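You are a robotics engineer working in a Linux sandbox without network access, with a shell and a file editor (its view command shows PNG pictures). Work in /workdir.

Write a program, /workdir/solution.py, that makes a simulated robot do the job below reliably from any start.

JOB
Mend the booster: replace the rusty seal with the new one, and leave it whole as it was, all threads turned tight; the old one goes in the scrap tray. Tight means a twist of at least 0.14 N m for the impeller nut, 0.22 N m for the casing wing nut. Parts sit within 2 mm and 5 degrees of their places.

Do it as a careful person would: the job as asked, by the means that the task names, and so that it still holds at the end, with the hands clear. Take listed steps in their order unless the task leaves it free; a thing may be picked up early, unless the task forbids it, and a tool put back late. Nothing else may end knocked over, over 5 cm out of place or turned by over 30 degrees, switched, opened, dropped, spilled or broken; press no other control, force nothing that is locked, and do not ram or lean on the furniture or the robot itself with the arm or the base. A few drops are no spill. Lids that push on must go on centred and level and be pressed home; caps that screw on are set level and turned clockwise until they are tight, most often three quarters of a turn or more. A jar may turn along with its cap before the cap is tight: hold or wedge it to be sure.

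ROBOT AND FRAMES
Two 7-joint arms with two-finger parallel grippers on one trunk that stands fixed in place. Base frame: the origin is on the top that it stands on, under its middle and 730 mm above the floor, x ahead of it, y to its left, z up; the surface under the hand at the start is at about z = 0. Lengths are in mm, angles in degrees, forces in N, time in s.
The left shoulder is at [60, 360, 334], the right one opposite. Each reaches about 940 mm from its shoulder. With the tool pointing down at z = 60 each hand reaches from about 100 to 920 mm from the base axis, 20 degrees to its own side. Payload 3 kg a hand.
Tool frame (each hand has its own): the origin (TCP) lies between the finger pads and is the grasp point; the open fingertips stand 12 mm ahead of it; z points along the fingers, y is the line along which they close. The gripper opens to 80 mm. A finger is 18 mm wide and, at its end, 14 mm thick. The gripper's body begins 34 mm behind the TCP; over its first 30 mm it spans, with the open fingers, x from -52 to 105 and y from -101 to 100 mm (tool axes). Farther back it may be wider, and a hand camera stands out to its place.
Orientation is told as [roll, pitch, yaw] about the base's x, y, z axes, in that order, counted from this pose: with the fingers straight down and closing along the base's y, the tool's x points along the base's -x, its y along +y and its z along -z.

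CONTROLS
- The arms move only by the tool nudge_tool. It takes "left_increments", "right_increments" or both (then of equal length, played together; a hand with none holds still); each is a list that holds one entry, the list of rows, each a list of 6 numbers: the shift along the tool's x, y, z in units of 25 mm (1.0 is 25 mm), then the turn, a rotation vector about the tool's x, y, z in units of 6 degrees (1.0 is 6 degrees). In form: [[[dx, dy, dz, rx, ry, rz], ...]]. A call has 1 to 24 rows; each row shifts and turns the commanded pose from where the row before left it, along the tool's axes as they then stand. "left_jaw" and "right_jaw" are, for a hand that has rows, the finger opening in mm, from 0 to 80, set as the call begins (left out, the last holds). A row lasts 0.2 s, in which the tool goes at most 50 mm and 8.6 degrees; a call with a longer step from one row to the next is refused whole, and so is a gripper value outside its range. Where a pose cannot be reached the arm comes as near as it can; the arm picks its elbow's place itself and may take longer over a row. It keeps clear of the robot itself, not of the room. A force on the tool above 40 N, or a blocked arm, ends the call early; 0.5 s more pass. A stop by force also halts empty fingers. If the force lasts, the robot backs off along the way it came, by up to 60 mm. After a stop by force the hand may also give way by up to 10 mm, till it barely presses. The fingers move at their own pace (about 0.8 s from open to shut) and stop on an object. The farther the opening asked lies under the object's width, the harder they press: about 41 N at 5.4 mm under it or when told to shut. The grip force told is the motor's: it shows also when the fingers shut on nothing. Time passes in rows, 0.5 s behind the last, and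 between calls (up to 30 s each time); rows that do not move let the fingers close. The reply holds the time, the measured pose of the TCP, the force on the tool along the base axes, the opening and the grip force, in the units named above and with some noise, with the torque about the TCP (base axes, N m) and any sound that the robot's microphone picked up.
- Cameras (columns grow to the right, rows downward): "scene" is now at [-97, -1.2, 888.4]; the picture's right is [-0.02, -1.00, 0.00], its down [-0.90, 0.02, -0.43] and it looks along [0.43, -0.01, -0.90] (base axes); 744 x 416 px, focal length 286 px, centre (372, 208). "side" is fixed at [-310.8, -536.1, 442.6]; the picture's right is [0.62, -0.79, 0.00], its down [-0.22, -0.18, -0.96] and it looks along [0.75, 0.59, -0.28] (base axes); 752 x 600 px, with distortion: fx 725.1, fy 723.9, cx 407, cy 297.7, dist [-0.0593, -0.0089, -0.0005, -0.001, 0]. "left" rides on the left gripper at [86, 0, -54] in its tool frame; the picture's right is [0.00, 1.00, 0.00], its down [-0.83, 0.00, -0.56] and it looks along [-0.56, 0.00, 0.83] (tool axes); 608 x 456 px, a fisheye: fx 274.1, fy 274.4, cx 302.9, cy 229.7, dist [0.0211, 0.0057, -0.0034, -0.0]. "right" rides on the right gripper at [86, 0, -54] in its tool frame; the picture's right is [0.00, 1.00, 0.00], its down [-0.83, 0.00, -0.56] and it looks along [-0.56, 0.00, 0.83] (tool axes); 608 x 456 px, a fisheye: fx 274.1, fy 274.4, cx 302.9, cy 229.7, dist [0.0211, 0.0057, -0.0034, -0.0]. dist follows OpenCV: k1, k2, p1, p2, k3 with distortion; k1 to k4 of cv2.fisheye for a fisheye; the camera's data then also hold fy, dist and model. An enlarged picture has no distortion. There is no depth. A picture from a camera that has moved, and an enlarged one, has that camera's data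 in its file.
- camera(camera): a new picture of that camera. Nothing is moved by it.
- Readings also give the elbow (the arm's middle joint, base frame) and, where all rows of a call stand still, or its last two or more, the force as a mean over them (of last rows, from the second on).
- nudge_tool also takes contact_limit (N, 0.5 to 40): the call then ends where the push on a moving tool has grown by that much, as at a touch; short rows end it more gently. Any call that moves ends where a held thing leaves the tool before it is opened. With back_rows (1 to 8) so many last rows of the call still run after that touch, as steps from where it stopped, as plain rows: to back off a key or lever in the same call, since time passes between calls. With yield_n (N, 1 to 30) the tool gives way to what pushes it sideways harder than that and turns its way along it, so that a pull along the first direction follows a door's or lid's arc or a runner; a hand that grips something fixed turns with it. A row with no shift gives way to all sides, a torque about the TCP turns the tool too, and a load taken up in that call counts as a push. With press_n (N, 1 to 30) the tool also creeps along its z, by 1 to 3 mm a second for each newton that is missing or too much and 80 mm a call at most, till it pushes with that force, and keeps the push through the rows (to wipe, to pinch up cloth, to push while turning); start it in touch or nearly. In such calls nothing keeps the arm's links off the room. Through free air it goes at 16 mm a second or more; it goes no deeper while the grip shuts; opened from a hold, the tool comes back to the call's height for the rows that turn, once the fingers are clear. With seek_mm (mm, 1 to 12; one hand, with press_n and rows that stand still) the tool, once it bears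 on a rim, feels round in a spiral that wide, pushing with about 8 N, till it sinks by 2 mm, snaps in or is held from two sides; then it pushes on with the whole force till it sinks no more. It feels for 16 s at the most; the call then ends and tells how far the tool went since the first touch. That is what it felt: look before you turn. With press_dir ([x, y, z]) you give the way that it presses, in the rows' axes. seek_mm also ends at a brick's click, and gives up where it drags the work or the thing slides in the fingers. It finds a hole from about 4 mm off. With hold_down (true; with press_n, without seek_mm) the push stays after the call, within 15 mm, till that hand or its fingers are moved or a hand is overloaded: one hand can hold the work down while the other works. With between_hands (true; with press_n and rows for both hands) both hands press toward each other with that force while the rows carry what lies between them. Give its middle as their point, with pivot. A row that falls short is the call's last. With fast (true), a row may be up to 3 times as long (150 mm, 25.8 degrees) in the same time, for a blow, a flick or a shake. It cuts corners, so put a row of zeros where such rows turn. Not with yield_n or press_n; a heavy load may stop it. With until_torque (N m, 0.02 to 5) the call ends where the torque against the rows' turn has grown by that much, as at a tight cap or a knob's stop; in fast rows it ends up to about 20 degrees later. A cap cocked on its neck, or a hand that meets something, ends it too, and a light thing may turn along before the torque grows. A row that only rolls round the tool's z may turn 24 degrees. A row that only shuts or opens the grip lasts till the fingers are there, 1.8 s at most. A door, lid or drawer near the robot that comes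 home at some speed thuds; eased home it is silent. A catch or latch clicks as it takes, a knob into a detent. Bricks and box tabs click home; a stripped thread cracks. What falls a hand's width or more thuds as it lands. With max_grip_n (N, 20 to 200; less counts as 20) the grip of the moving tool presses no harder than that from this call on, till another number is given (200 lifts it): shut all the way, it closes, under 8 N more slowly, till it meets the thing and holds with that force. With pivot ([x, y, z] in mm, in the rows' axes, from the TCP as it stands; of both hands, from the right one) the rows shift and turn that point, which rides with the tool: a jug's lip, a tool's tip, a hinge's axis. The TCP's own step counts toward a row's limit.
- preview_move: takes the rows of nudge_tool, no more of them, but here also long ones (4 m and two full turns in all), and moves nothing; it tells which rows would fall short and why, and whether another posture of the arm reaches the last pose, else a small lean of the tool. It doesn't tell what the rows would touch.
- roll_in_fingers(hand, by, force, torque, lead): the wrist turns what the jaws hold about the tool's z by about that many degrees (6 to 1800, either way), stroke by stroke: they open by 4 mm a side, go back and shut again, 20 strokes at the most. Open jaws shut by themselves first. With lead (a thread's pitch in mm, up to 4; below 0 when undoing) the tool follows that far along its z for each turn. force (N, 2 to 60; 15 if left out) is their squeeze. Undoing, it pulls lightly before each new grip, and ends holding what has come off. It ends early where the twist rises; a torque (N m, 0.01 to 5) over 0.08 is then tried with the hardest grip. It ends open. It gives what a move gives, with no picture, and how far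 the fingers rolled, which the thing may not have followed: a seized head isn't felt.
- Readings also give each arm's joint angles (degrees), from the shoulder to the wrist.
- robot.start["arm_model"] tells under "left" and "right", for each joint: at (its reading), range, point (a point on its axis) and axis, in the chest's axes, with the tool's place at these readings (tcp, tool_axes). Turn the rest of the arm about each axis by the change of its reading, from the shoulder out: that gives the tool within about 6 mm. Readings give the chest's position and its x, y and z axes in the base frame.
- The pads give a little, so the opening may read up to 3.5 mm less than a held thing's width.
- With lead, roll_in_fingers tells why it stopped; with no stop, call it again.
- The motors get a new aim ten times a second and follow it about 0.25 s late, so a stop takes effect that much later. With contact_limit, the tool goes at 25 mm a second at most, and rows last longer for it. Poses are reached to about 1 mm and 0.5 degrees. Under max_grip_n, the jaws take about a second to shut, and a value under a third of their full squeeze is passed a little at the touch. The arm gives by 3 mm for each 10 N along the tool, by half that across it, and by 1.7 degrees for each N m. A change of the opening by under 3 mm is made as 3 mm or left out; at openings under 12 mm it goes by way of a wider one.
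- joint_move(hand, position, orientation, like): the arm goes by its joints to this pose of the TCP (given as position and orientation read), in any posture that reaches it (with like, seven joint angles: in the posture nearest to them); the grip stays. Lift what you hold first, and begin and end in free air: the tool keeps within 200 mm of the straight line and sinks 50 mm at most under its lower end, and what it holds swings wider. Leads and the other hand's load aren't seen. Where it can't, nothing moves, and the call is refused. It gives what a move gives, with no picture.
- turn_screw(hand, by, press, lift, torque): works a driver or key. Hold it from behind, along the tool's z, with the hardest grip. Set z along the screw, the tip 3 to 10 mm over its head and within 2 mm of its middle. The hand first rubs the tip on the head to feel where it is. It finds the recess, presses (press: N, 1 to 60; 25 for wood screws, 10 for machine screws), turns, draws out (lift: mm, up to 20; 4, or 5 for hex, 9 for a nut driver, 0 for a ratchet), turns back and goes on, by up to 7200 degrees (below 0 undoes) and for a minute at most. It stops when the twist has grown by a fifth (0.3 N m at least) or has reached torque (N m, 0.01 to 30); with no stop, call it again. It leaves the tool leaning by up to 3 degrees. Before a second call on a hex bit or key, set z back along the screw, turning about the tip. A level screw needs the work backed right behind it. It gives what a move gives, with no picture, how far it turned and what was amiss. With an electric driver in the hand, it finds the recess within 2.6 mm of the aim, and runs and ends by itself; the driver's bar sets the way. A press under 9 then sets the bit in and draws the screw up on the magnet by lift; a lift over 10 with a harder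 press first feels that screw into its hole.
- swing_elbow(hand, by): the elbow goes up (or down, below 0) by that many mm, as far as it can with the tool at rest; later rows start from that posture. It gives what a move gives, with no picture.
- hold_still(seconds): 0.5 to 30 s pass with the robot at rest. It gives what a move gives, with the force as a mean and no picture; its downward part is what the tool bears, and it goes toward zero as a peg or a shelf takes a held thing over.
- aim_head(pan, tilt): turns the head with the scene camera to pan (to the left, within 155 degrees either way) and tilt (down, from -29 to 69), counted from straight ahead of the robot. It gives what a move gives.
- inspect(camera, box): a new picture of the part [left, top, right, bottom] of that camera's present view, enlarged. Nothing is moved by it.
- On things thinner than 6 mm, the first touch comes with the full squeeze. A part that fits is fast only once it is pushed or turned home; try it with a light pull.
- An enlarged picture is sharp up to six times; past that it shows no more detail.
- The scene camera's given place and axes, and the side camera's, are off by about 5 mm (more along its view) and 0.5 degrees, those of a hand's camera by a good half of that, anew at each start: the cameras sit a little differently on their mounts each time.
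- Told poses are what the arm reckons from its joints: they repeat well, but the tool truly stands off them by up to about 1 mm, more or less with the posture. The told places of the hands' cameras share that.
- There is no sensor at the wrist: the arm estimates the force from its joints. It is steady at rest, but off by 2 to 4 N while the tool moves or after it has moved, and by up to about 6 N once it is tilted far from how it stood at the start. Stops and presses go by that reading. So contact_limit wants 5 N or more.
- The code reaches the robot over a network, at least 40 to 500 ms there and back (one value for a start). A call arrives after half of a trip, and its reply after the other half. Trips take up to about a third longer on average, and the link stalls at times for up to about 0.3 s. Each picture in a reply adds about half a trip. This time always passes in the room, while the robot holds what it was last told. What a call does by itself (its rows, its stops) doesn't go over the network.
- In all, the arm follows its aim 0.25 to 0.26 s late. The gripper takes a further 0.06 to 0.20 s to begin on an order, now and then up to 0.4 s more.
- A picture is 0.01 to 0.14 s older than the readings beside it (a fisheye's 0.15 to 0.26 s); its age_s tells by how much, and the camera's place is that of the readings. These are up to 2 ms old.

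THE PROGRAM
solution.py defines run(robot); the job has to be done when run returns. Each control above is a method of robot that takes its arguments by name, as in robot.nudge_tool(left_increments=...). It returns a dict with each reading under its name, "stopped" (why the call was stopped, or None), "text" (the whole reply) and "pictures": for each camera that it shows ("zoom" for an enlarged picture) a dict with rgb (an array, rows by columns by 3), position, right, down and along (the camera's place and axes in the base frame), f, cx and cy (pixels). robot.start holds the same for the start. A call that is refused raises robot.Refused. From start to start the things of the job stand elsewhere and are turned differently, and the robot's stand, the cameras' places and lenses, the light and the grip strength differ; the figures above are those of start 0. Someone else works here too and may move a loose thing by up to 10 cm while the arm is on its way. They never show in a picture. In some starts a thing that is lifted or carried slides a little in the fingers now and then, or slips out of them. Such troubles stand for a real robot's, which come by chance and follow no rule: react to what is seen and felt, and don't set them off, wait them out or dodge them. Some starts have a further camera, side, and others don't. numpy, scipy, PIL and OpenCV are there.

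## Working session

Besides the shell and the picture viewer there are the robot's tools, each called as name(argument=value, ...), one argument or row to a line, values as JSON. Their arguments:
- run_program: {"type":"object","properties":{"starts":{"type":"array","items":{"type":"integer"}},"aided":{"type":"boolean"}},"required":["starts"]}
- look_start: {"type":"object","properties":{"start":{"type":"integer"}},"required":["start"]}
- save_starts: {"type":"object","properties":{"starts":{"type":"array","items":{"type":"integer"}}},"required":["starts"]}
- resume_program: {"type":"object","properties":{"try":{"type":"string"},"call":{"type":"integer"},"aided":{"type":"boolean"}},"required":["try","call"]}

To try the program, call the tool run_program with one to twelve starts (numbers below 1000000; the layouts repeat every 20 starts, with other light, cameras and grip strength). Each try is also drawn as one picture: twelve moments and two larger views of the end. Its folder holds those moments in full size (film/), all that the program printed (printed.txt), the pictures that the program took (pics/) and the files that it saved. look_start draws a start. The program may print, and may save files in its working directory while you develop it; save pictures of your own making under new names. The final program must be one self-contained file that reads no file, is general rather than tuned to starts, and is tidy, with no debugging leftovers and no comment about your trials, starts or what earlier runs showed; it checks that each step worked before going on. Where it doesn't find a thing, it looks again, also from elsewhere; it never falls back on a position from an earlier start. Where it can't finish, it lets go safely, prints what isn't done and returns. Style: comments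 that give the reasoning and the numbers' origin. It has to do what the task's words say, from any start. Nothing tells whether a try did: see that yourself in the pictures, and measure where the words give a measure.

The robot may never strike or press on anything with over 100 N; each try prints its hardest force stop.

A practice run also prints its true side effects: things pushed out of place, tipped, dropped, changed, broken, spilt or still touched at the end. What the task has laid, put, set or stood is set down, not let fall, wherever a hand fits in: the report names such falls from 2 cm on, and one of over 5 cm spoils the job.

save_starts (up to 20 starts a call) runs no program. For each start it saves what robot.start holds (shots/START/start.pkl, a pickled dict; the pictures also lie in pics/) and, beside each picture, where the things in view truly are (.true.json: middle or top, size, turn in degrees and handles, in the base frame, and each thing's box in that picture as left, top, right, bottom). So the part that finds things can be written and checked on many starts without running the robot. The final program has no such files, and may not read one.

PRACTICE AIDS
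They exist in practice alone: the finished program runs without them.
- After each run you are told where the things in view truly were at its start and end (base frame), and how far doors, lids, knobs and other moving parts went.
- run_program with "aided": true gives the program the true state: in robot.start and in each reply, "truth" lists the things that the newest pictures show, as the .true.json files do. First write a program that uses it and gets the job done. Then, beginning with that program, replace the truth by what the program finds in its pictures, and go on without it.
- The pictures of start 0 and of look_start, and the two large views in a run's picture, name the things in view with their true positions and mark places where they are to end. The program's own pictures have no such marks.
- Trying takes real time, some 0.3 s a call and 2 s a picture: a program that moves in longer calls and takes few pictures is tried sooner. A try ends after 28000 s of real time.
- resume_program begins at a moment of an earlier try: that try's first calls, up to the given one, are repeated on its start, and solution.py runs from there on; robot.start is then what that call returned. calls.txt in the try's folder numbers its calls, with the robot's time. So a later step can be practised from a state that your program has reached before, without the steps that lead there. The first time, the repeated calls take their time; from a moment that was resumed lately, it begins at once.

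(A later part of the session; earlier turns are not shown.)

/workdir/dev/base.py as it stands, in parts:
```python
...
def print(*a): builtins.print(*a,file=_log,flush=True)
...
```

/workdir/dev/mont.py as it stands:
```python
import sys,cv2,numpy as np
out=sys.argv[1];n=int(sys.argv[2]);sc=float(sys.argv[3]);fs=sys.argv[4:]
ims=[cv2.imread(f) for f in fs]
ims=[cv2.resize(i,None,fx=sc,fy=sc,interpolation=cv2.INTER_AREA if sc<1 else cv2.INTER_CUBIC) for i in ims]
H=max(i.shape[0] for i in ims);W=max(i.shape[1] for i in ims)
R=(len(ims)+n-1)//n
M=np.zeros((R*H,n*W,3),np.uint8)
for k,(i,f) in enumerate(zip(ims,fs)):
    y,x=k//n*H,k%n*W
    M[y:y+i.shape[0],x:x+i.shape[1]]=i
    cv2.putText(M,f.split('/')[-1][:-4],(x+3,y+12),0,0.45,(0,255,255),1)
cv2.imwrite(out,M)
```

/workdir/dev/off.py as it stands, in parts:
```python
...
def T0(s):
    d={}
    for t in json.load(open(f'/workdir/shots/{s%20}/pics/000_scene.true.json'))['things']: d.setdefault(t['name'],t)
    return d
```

View /tmp/m1.png

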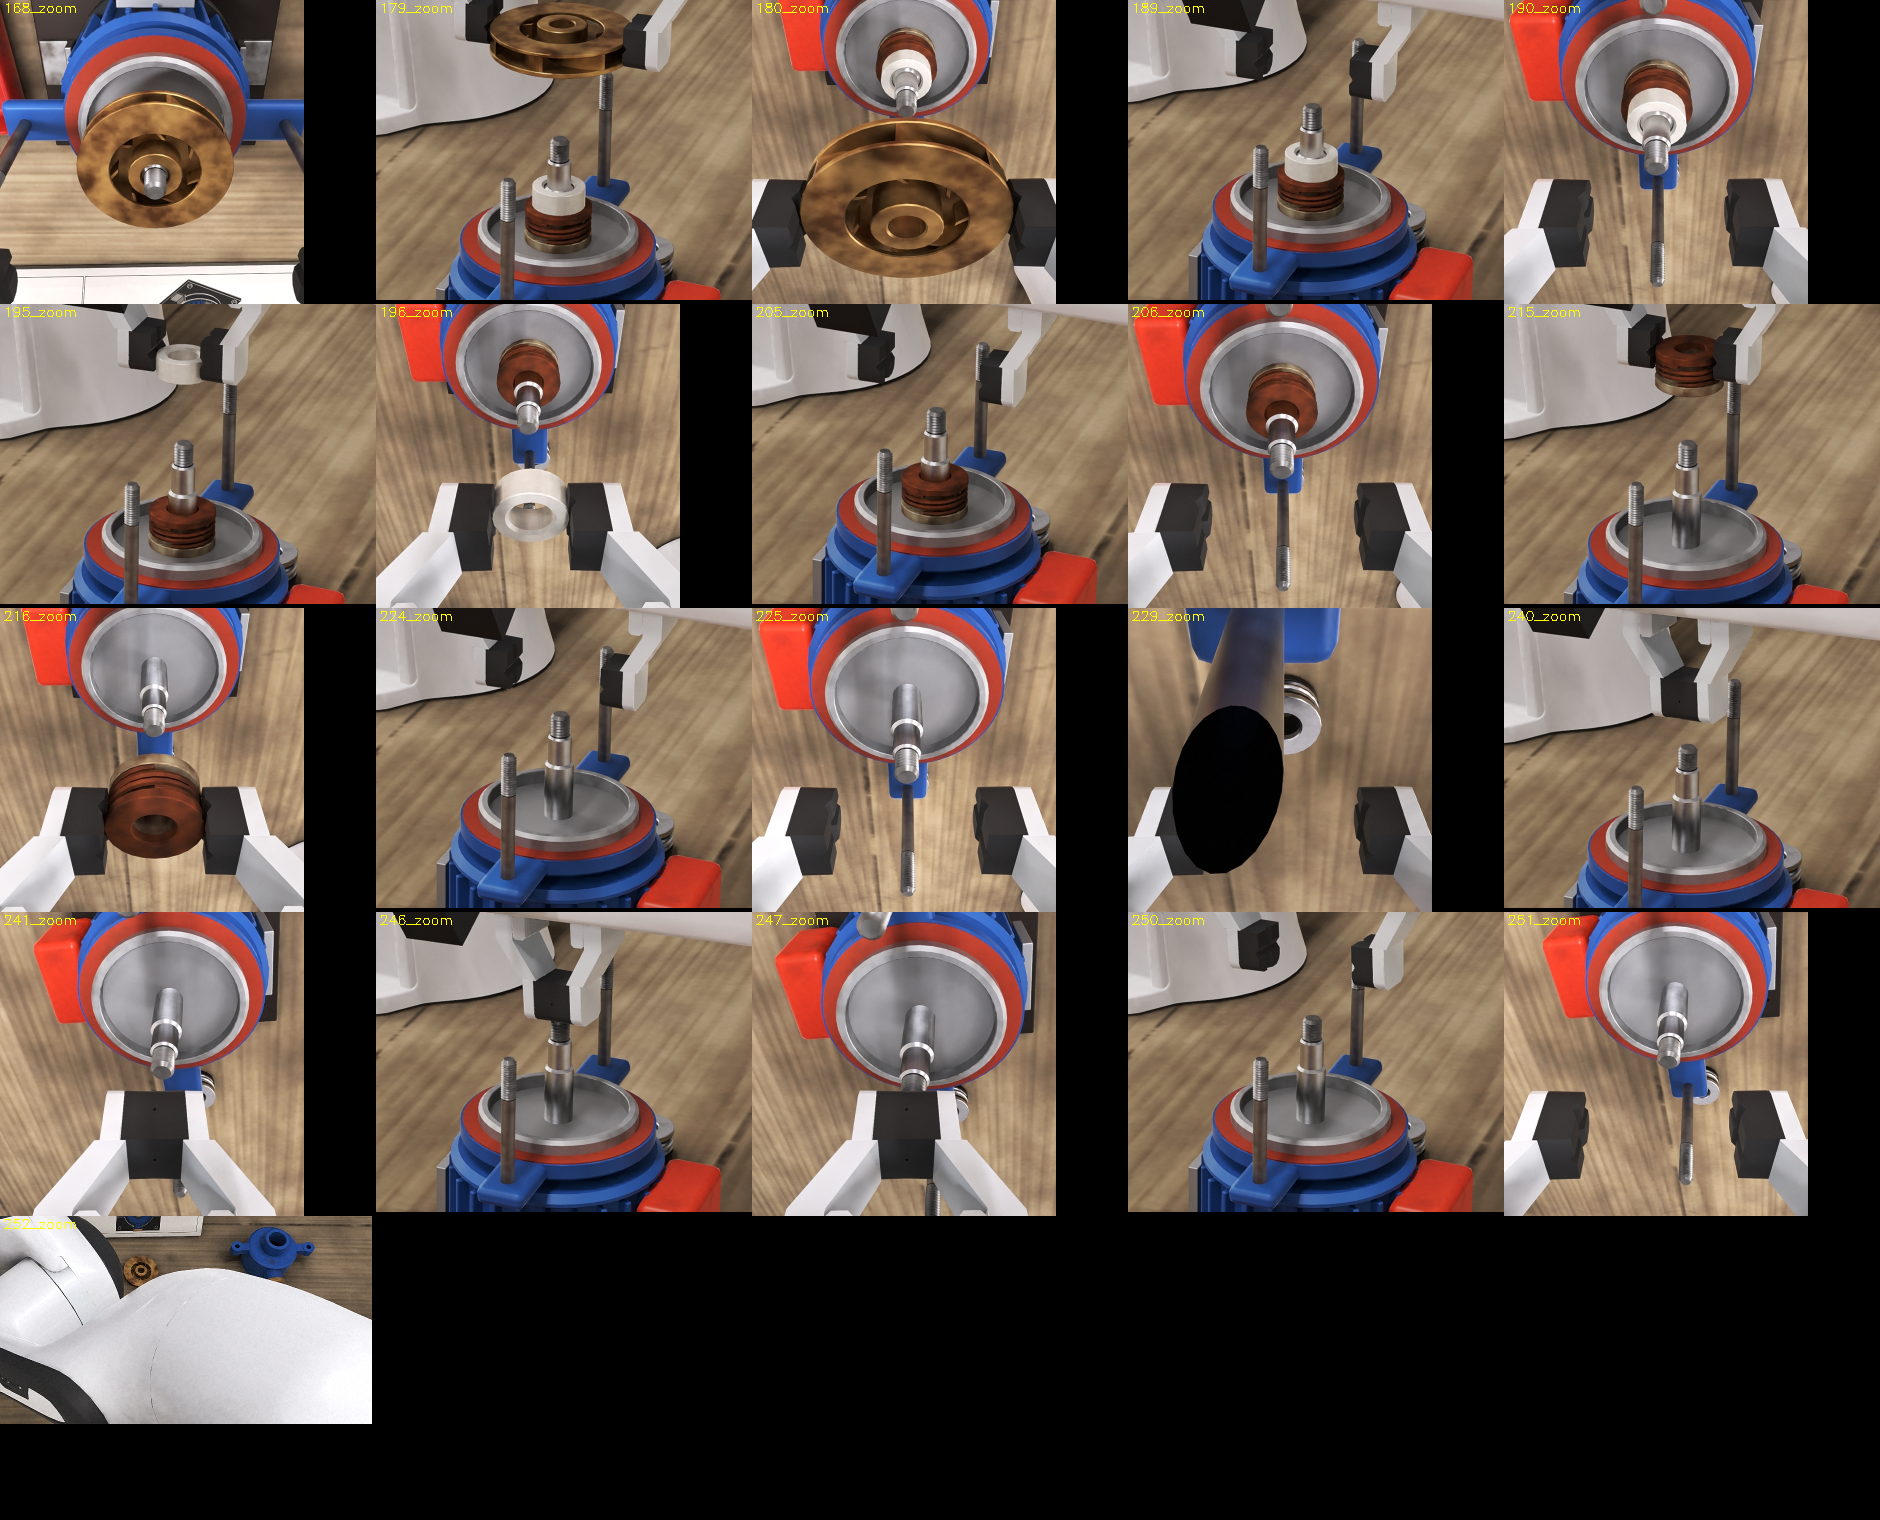

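View /tmp/m2.png

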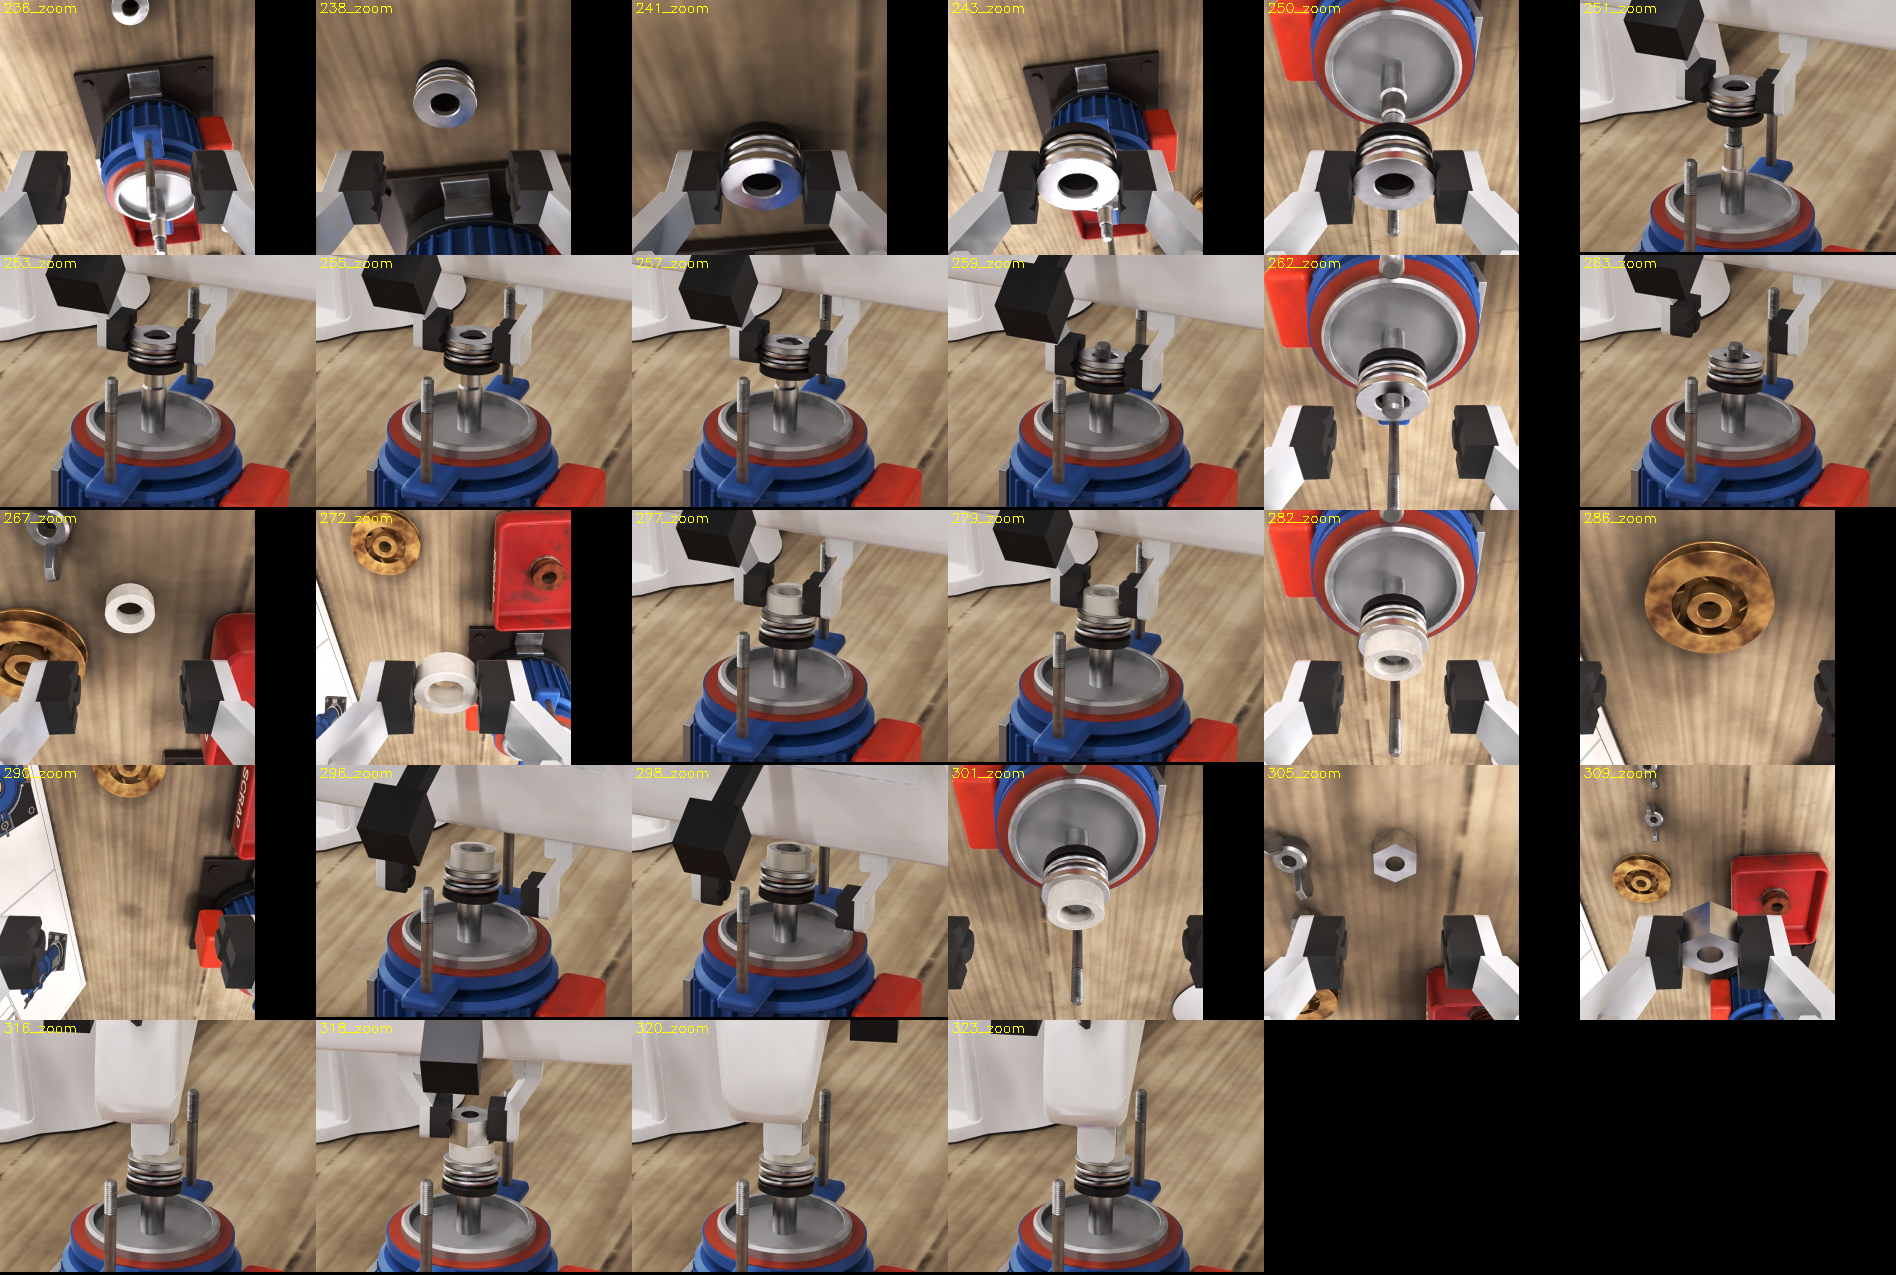

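```bash
cd /workdir && ls runs/010_start0/pics | head -40; python3 dev/mont.py /tmp/m1.png 2 1 $(for s in 0 4 11 14 16 18; do ls runs/010_start$s/pics/*_scene.png | tail -1; done); python3 - <<'E'
import sys;sys.path.insert(0,'dev')
from off import *
for s in range(20):
    t=T0(s);c=t['blue booster casing']['centre'];n=t.get('new seal',{}).get('centre');y=t['scrap tray'];l=t['booster pump leaflet']
    print(s,(round(c[0]+11.3),round(c[1])),'seal',n and (round(n[0]),round(n[1])),'tray',np.round(y['centre'][:2]),y['yaw'],'leaf',np.round(l['centre'][:2]),l['yaw'])
print(T0(0)['new seal'],T0(0)['casing wing nut'])
E
```

```text
000_left.json
000_left.png
000_right.json
000_right.png
000_scene.json
000_scene.png
000_side.json
000_side.png
003_scene.json
003_scene.png
004_zoom.json
004_zoom.png
007_right.json
007_right.png
008_zoom.json
008_zoom.png
010_zoom.json
010_zoom.png
013_zoom.json
013_zoom.png
017_zoom.json
017_zoom.png
020_zoom.json
020_zoom.png
022_zoom.json
022_zoom.png
024_zoom.json
024_zoom.png
036_zoom.json
036_zoom.pngTraceback (most recent call last):
  File "<stdin>", line 5, in <module>
KeyError: 'centre'
```

View /tmp/m1.png

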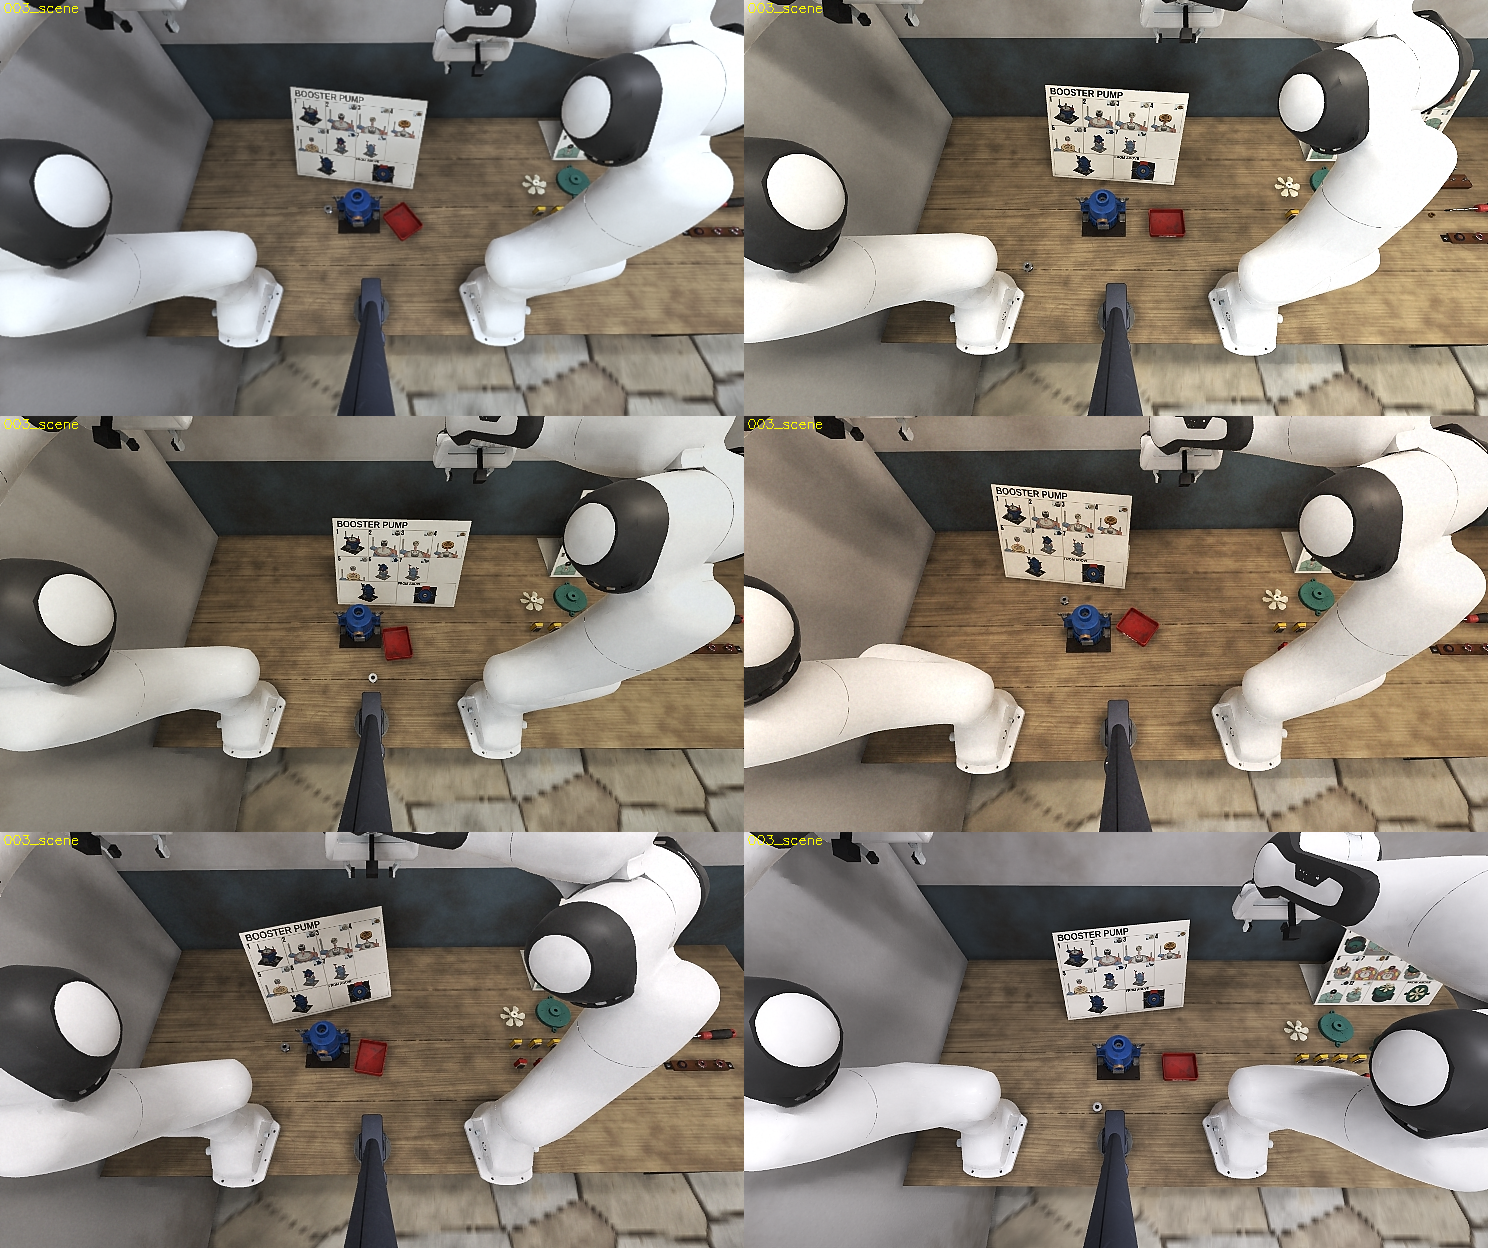

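```bash
cd /workdir && python3 dev/mont.py /tmp/m1.png 3 1 runs/010_start0/pics/010_zoom.png runs/010_start0/pics/013_zoom.png runs/010_start4/pics/020_zoom.png runs/006_start9/pics/046_zoom.png runs/006_start9/pics/107_zoom.png runs/006_start9/pics/117_zoom.png; python3 - <<'E'
import sys;sys.path.insert(0,'dev')
from off import *
t=T0(0)
for k in t: print(k,{a:b for a,b in t[k].items() if a not in('name','box')})
E
```

```text
new seal {'centre': [329.0, 146.0, 8.0], 'size': [28.0, 28.0, 16.0], 'yaw': -34.0, 'tilt': 0, 'foot_top_z': [0.0, 16.0]}
blue booster casing {'centre': [294.0, 40.0, 116.0], 'size': [135.0, 103.0, 68.0], 'yaw': -90.0, 'tilt': 0, 'foot_top_z': [82.0, 150.0]}
casing wing nut {'centre': [305.0, 98.0, 137.0], 'size': [37.0, 16.0, 20.0], 'yaw': -90.0, 'tilt': 0, 'foot_top_z': [127.0, 146.0]}
scrap tray {'top': [281.0, -105.0, 4.0], 'size': [100.0, 80.0], 'yaw': 35.0}
booster pump leaflet {'centre': [537.0, 45.0, 133.0], 'size': [420.0, 193.0, 265.0], 'yaw': -99.0, 'tilt': 0, 'foot_top_z': [0.0, 265.0]}[ WARN:0@0.029] global loadsave.cpp:275 findDecoder imread_('runs/010_start4/pics/020_zoom.png'): can't open/read file: check file path/integrity
Traceback (most recent call last):
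  File "/workdir/dev/mont.py", line 4, in <module>
    ims=[cv2.resize(i,None,fx=sc,fy=sc,interpolation=cv2.INTER_AREA if sc<1 else cv2.INTER_CUBIC) for i in ims]
         ~~~~~~~~~~^^^^^^^^^^^^^^^^^^^^^^^^^^^^^^^^^^^^^^^^^^^^^^^^^^^^^^^^^^^^^^^^^^^^^^^^^^^^^^
cv2.error: OpenCV(4.12.0) /io/opencv/modules/imgproc/src/resize.cpp:4208: error: (-215:Assertion failed) !ssize.empty() in function 'resize'
```

View /tmp/m1.png

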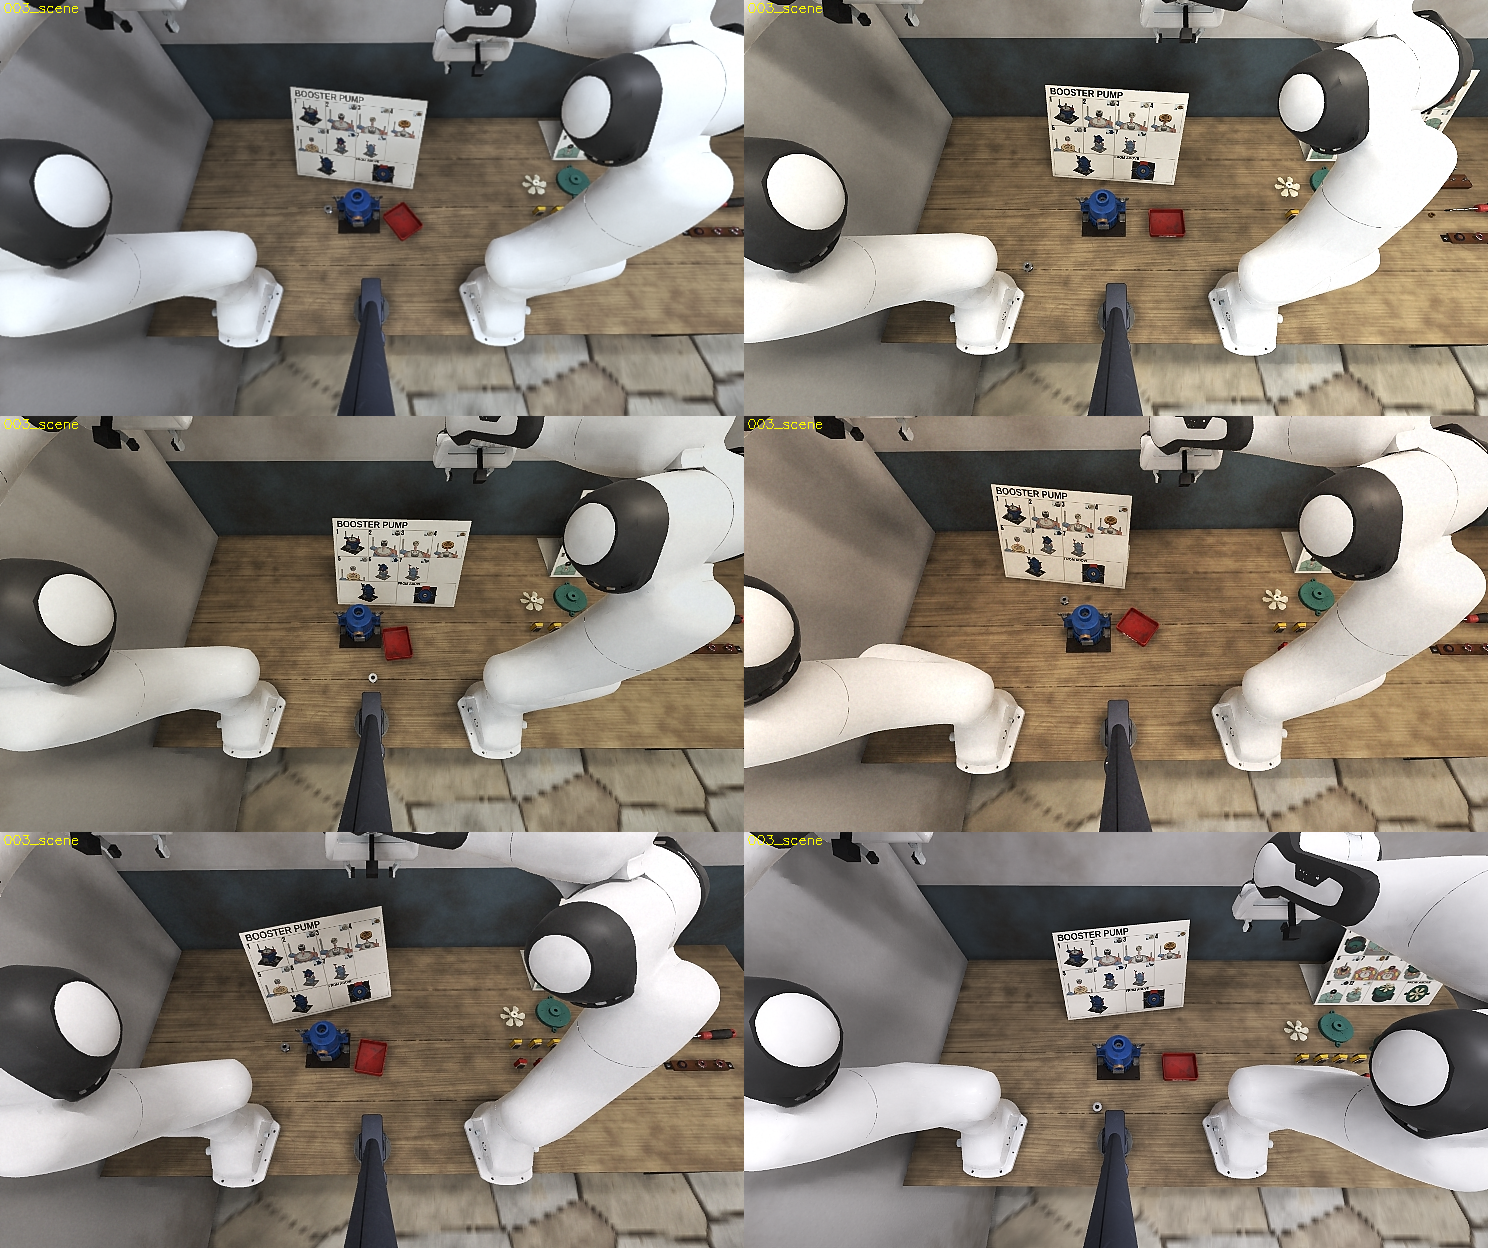

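```bash
cd /workdir && python3 dev/mont.py /tmp/m1.png 3 0.9 runs/010_start0/pics/010_zoom.png runs/010_start0/pics/013_zoom.png runs/010_start0/pics/020_zoom.png runs/006_start9/pics/046_zoom.png runs/006_start9/pics/107_zoom.png runs/006_start9/pics/117_zoom.png
```

```text
(no output)
```

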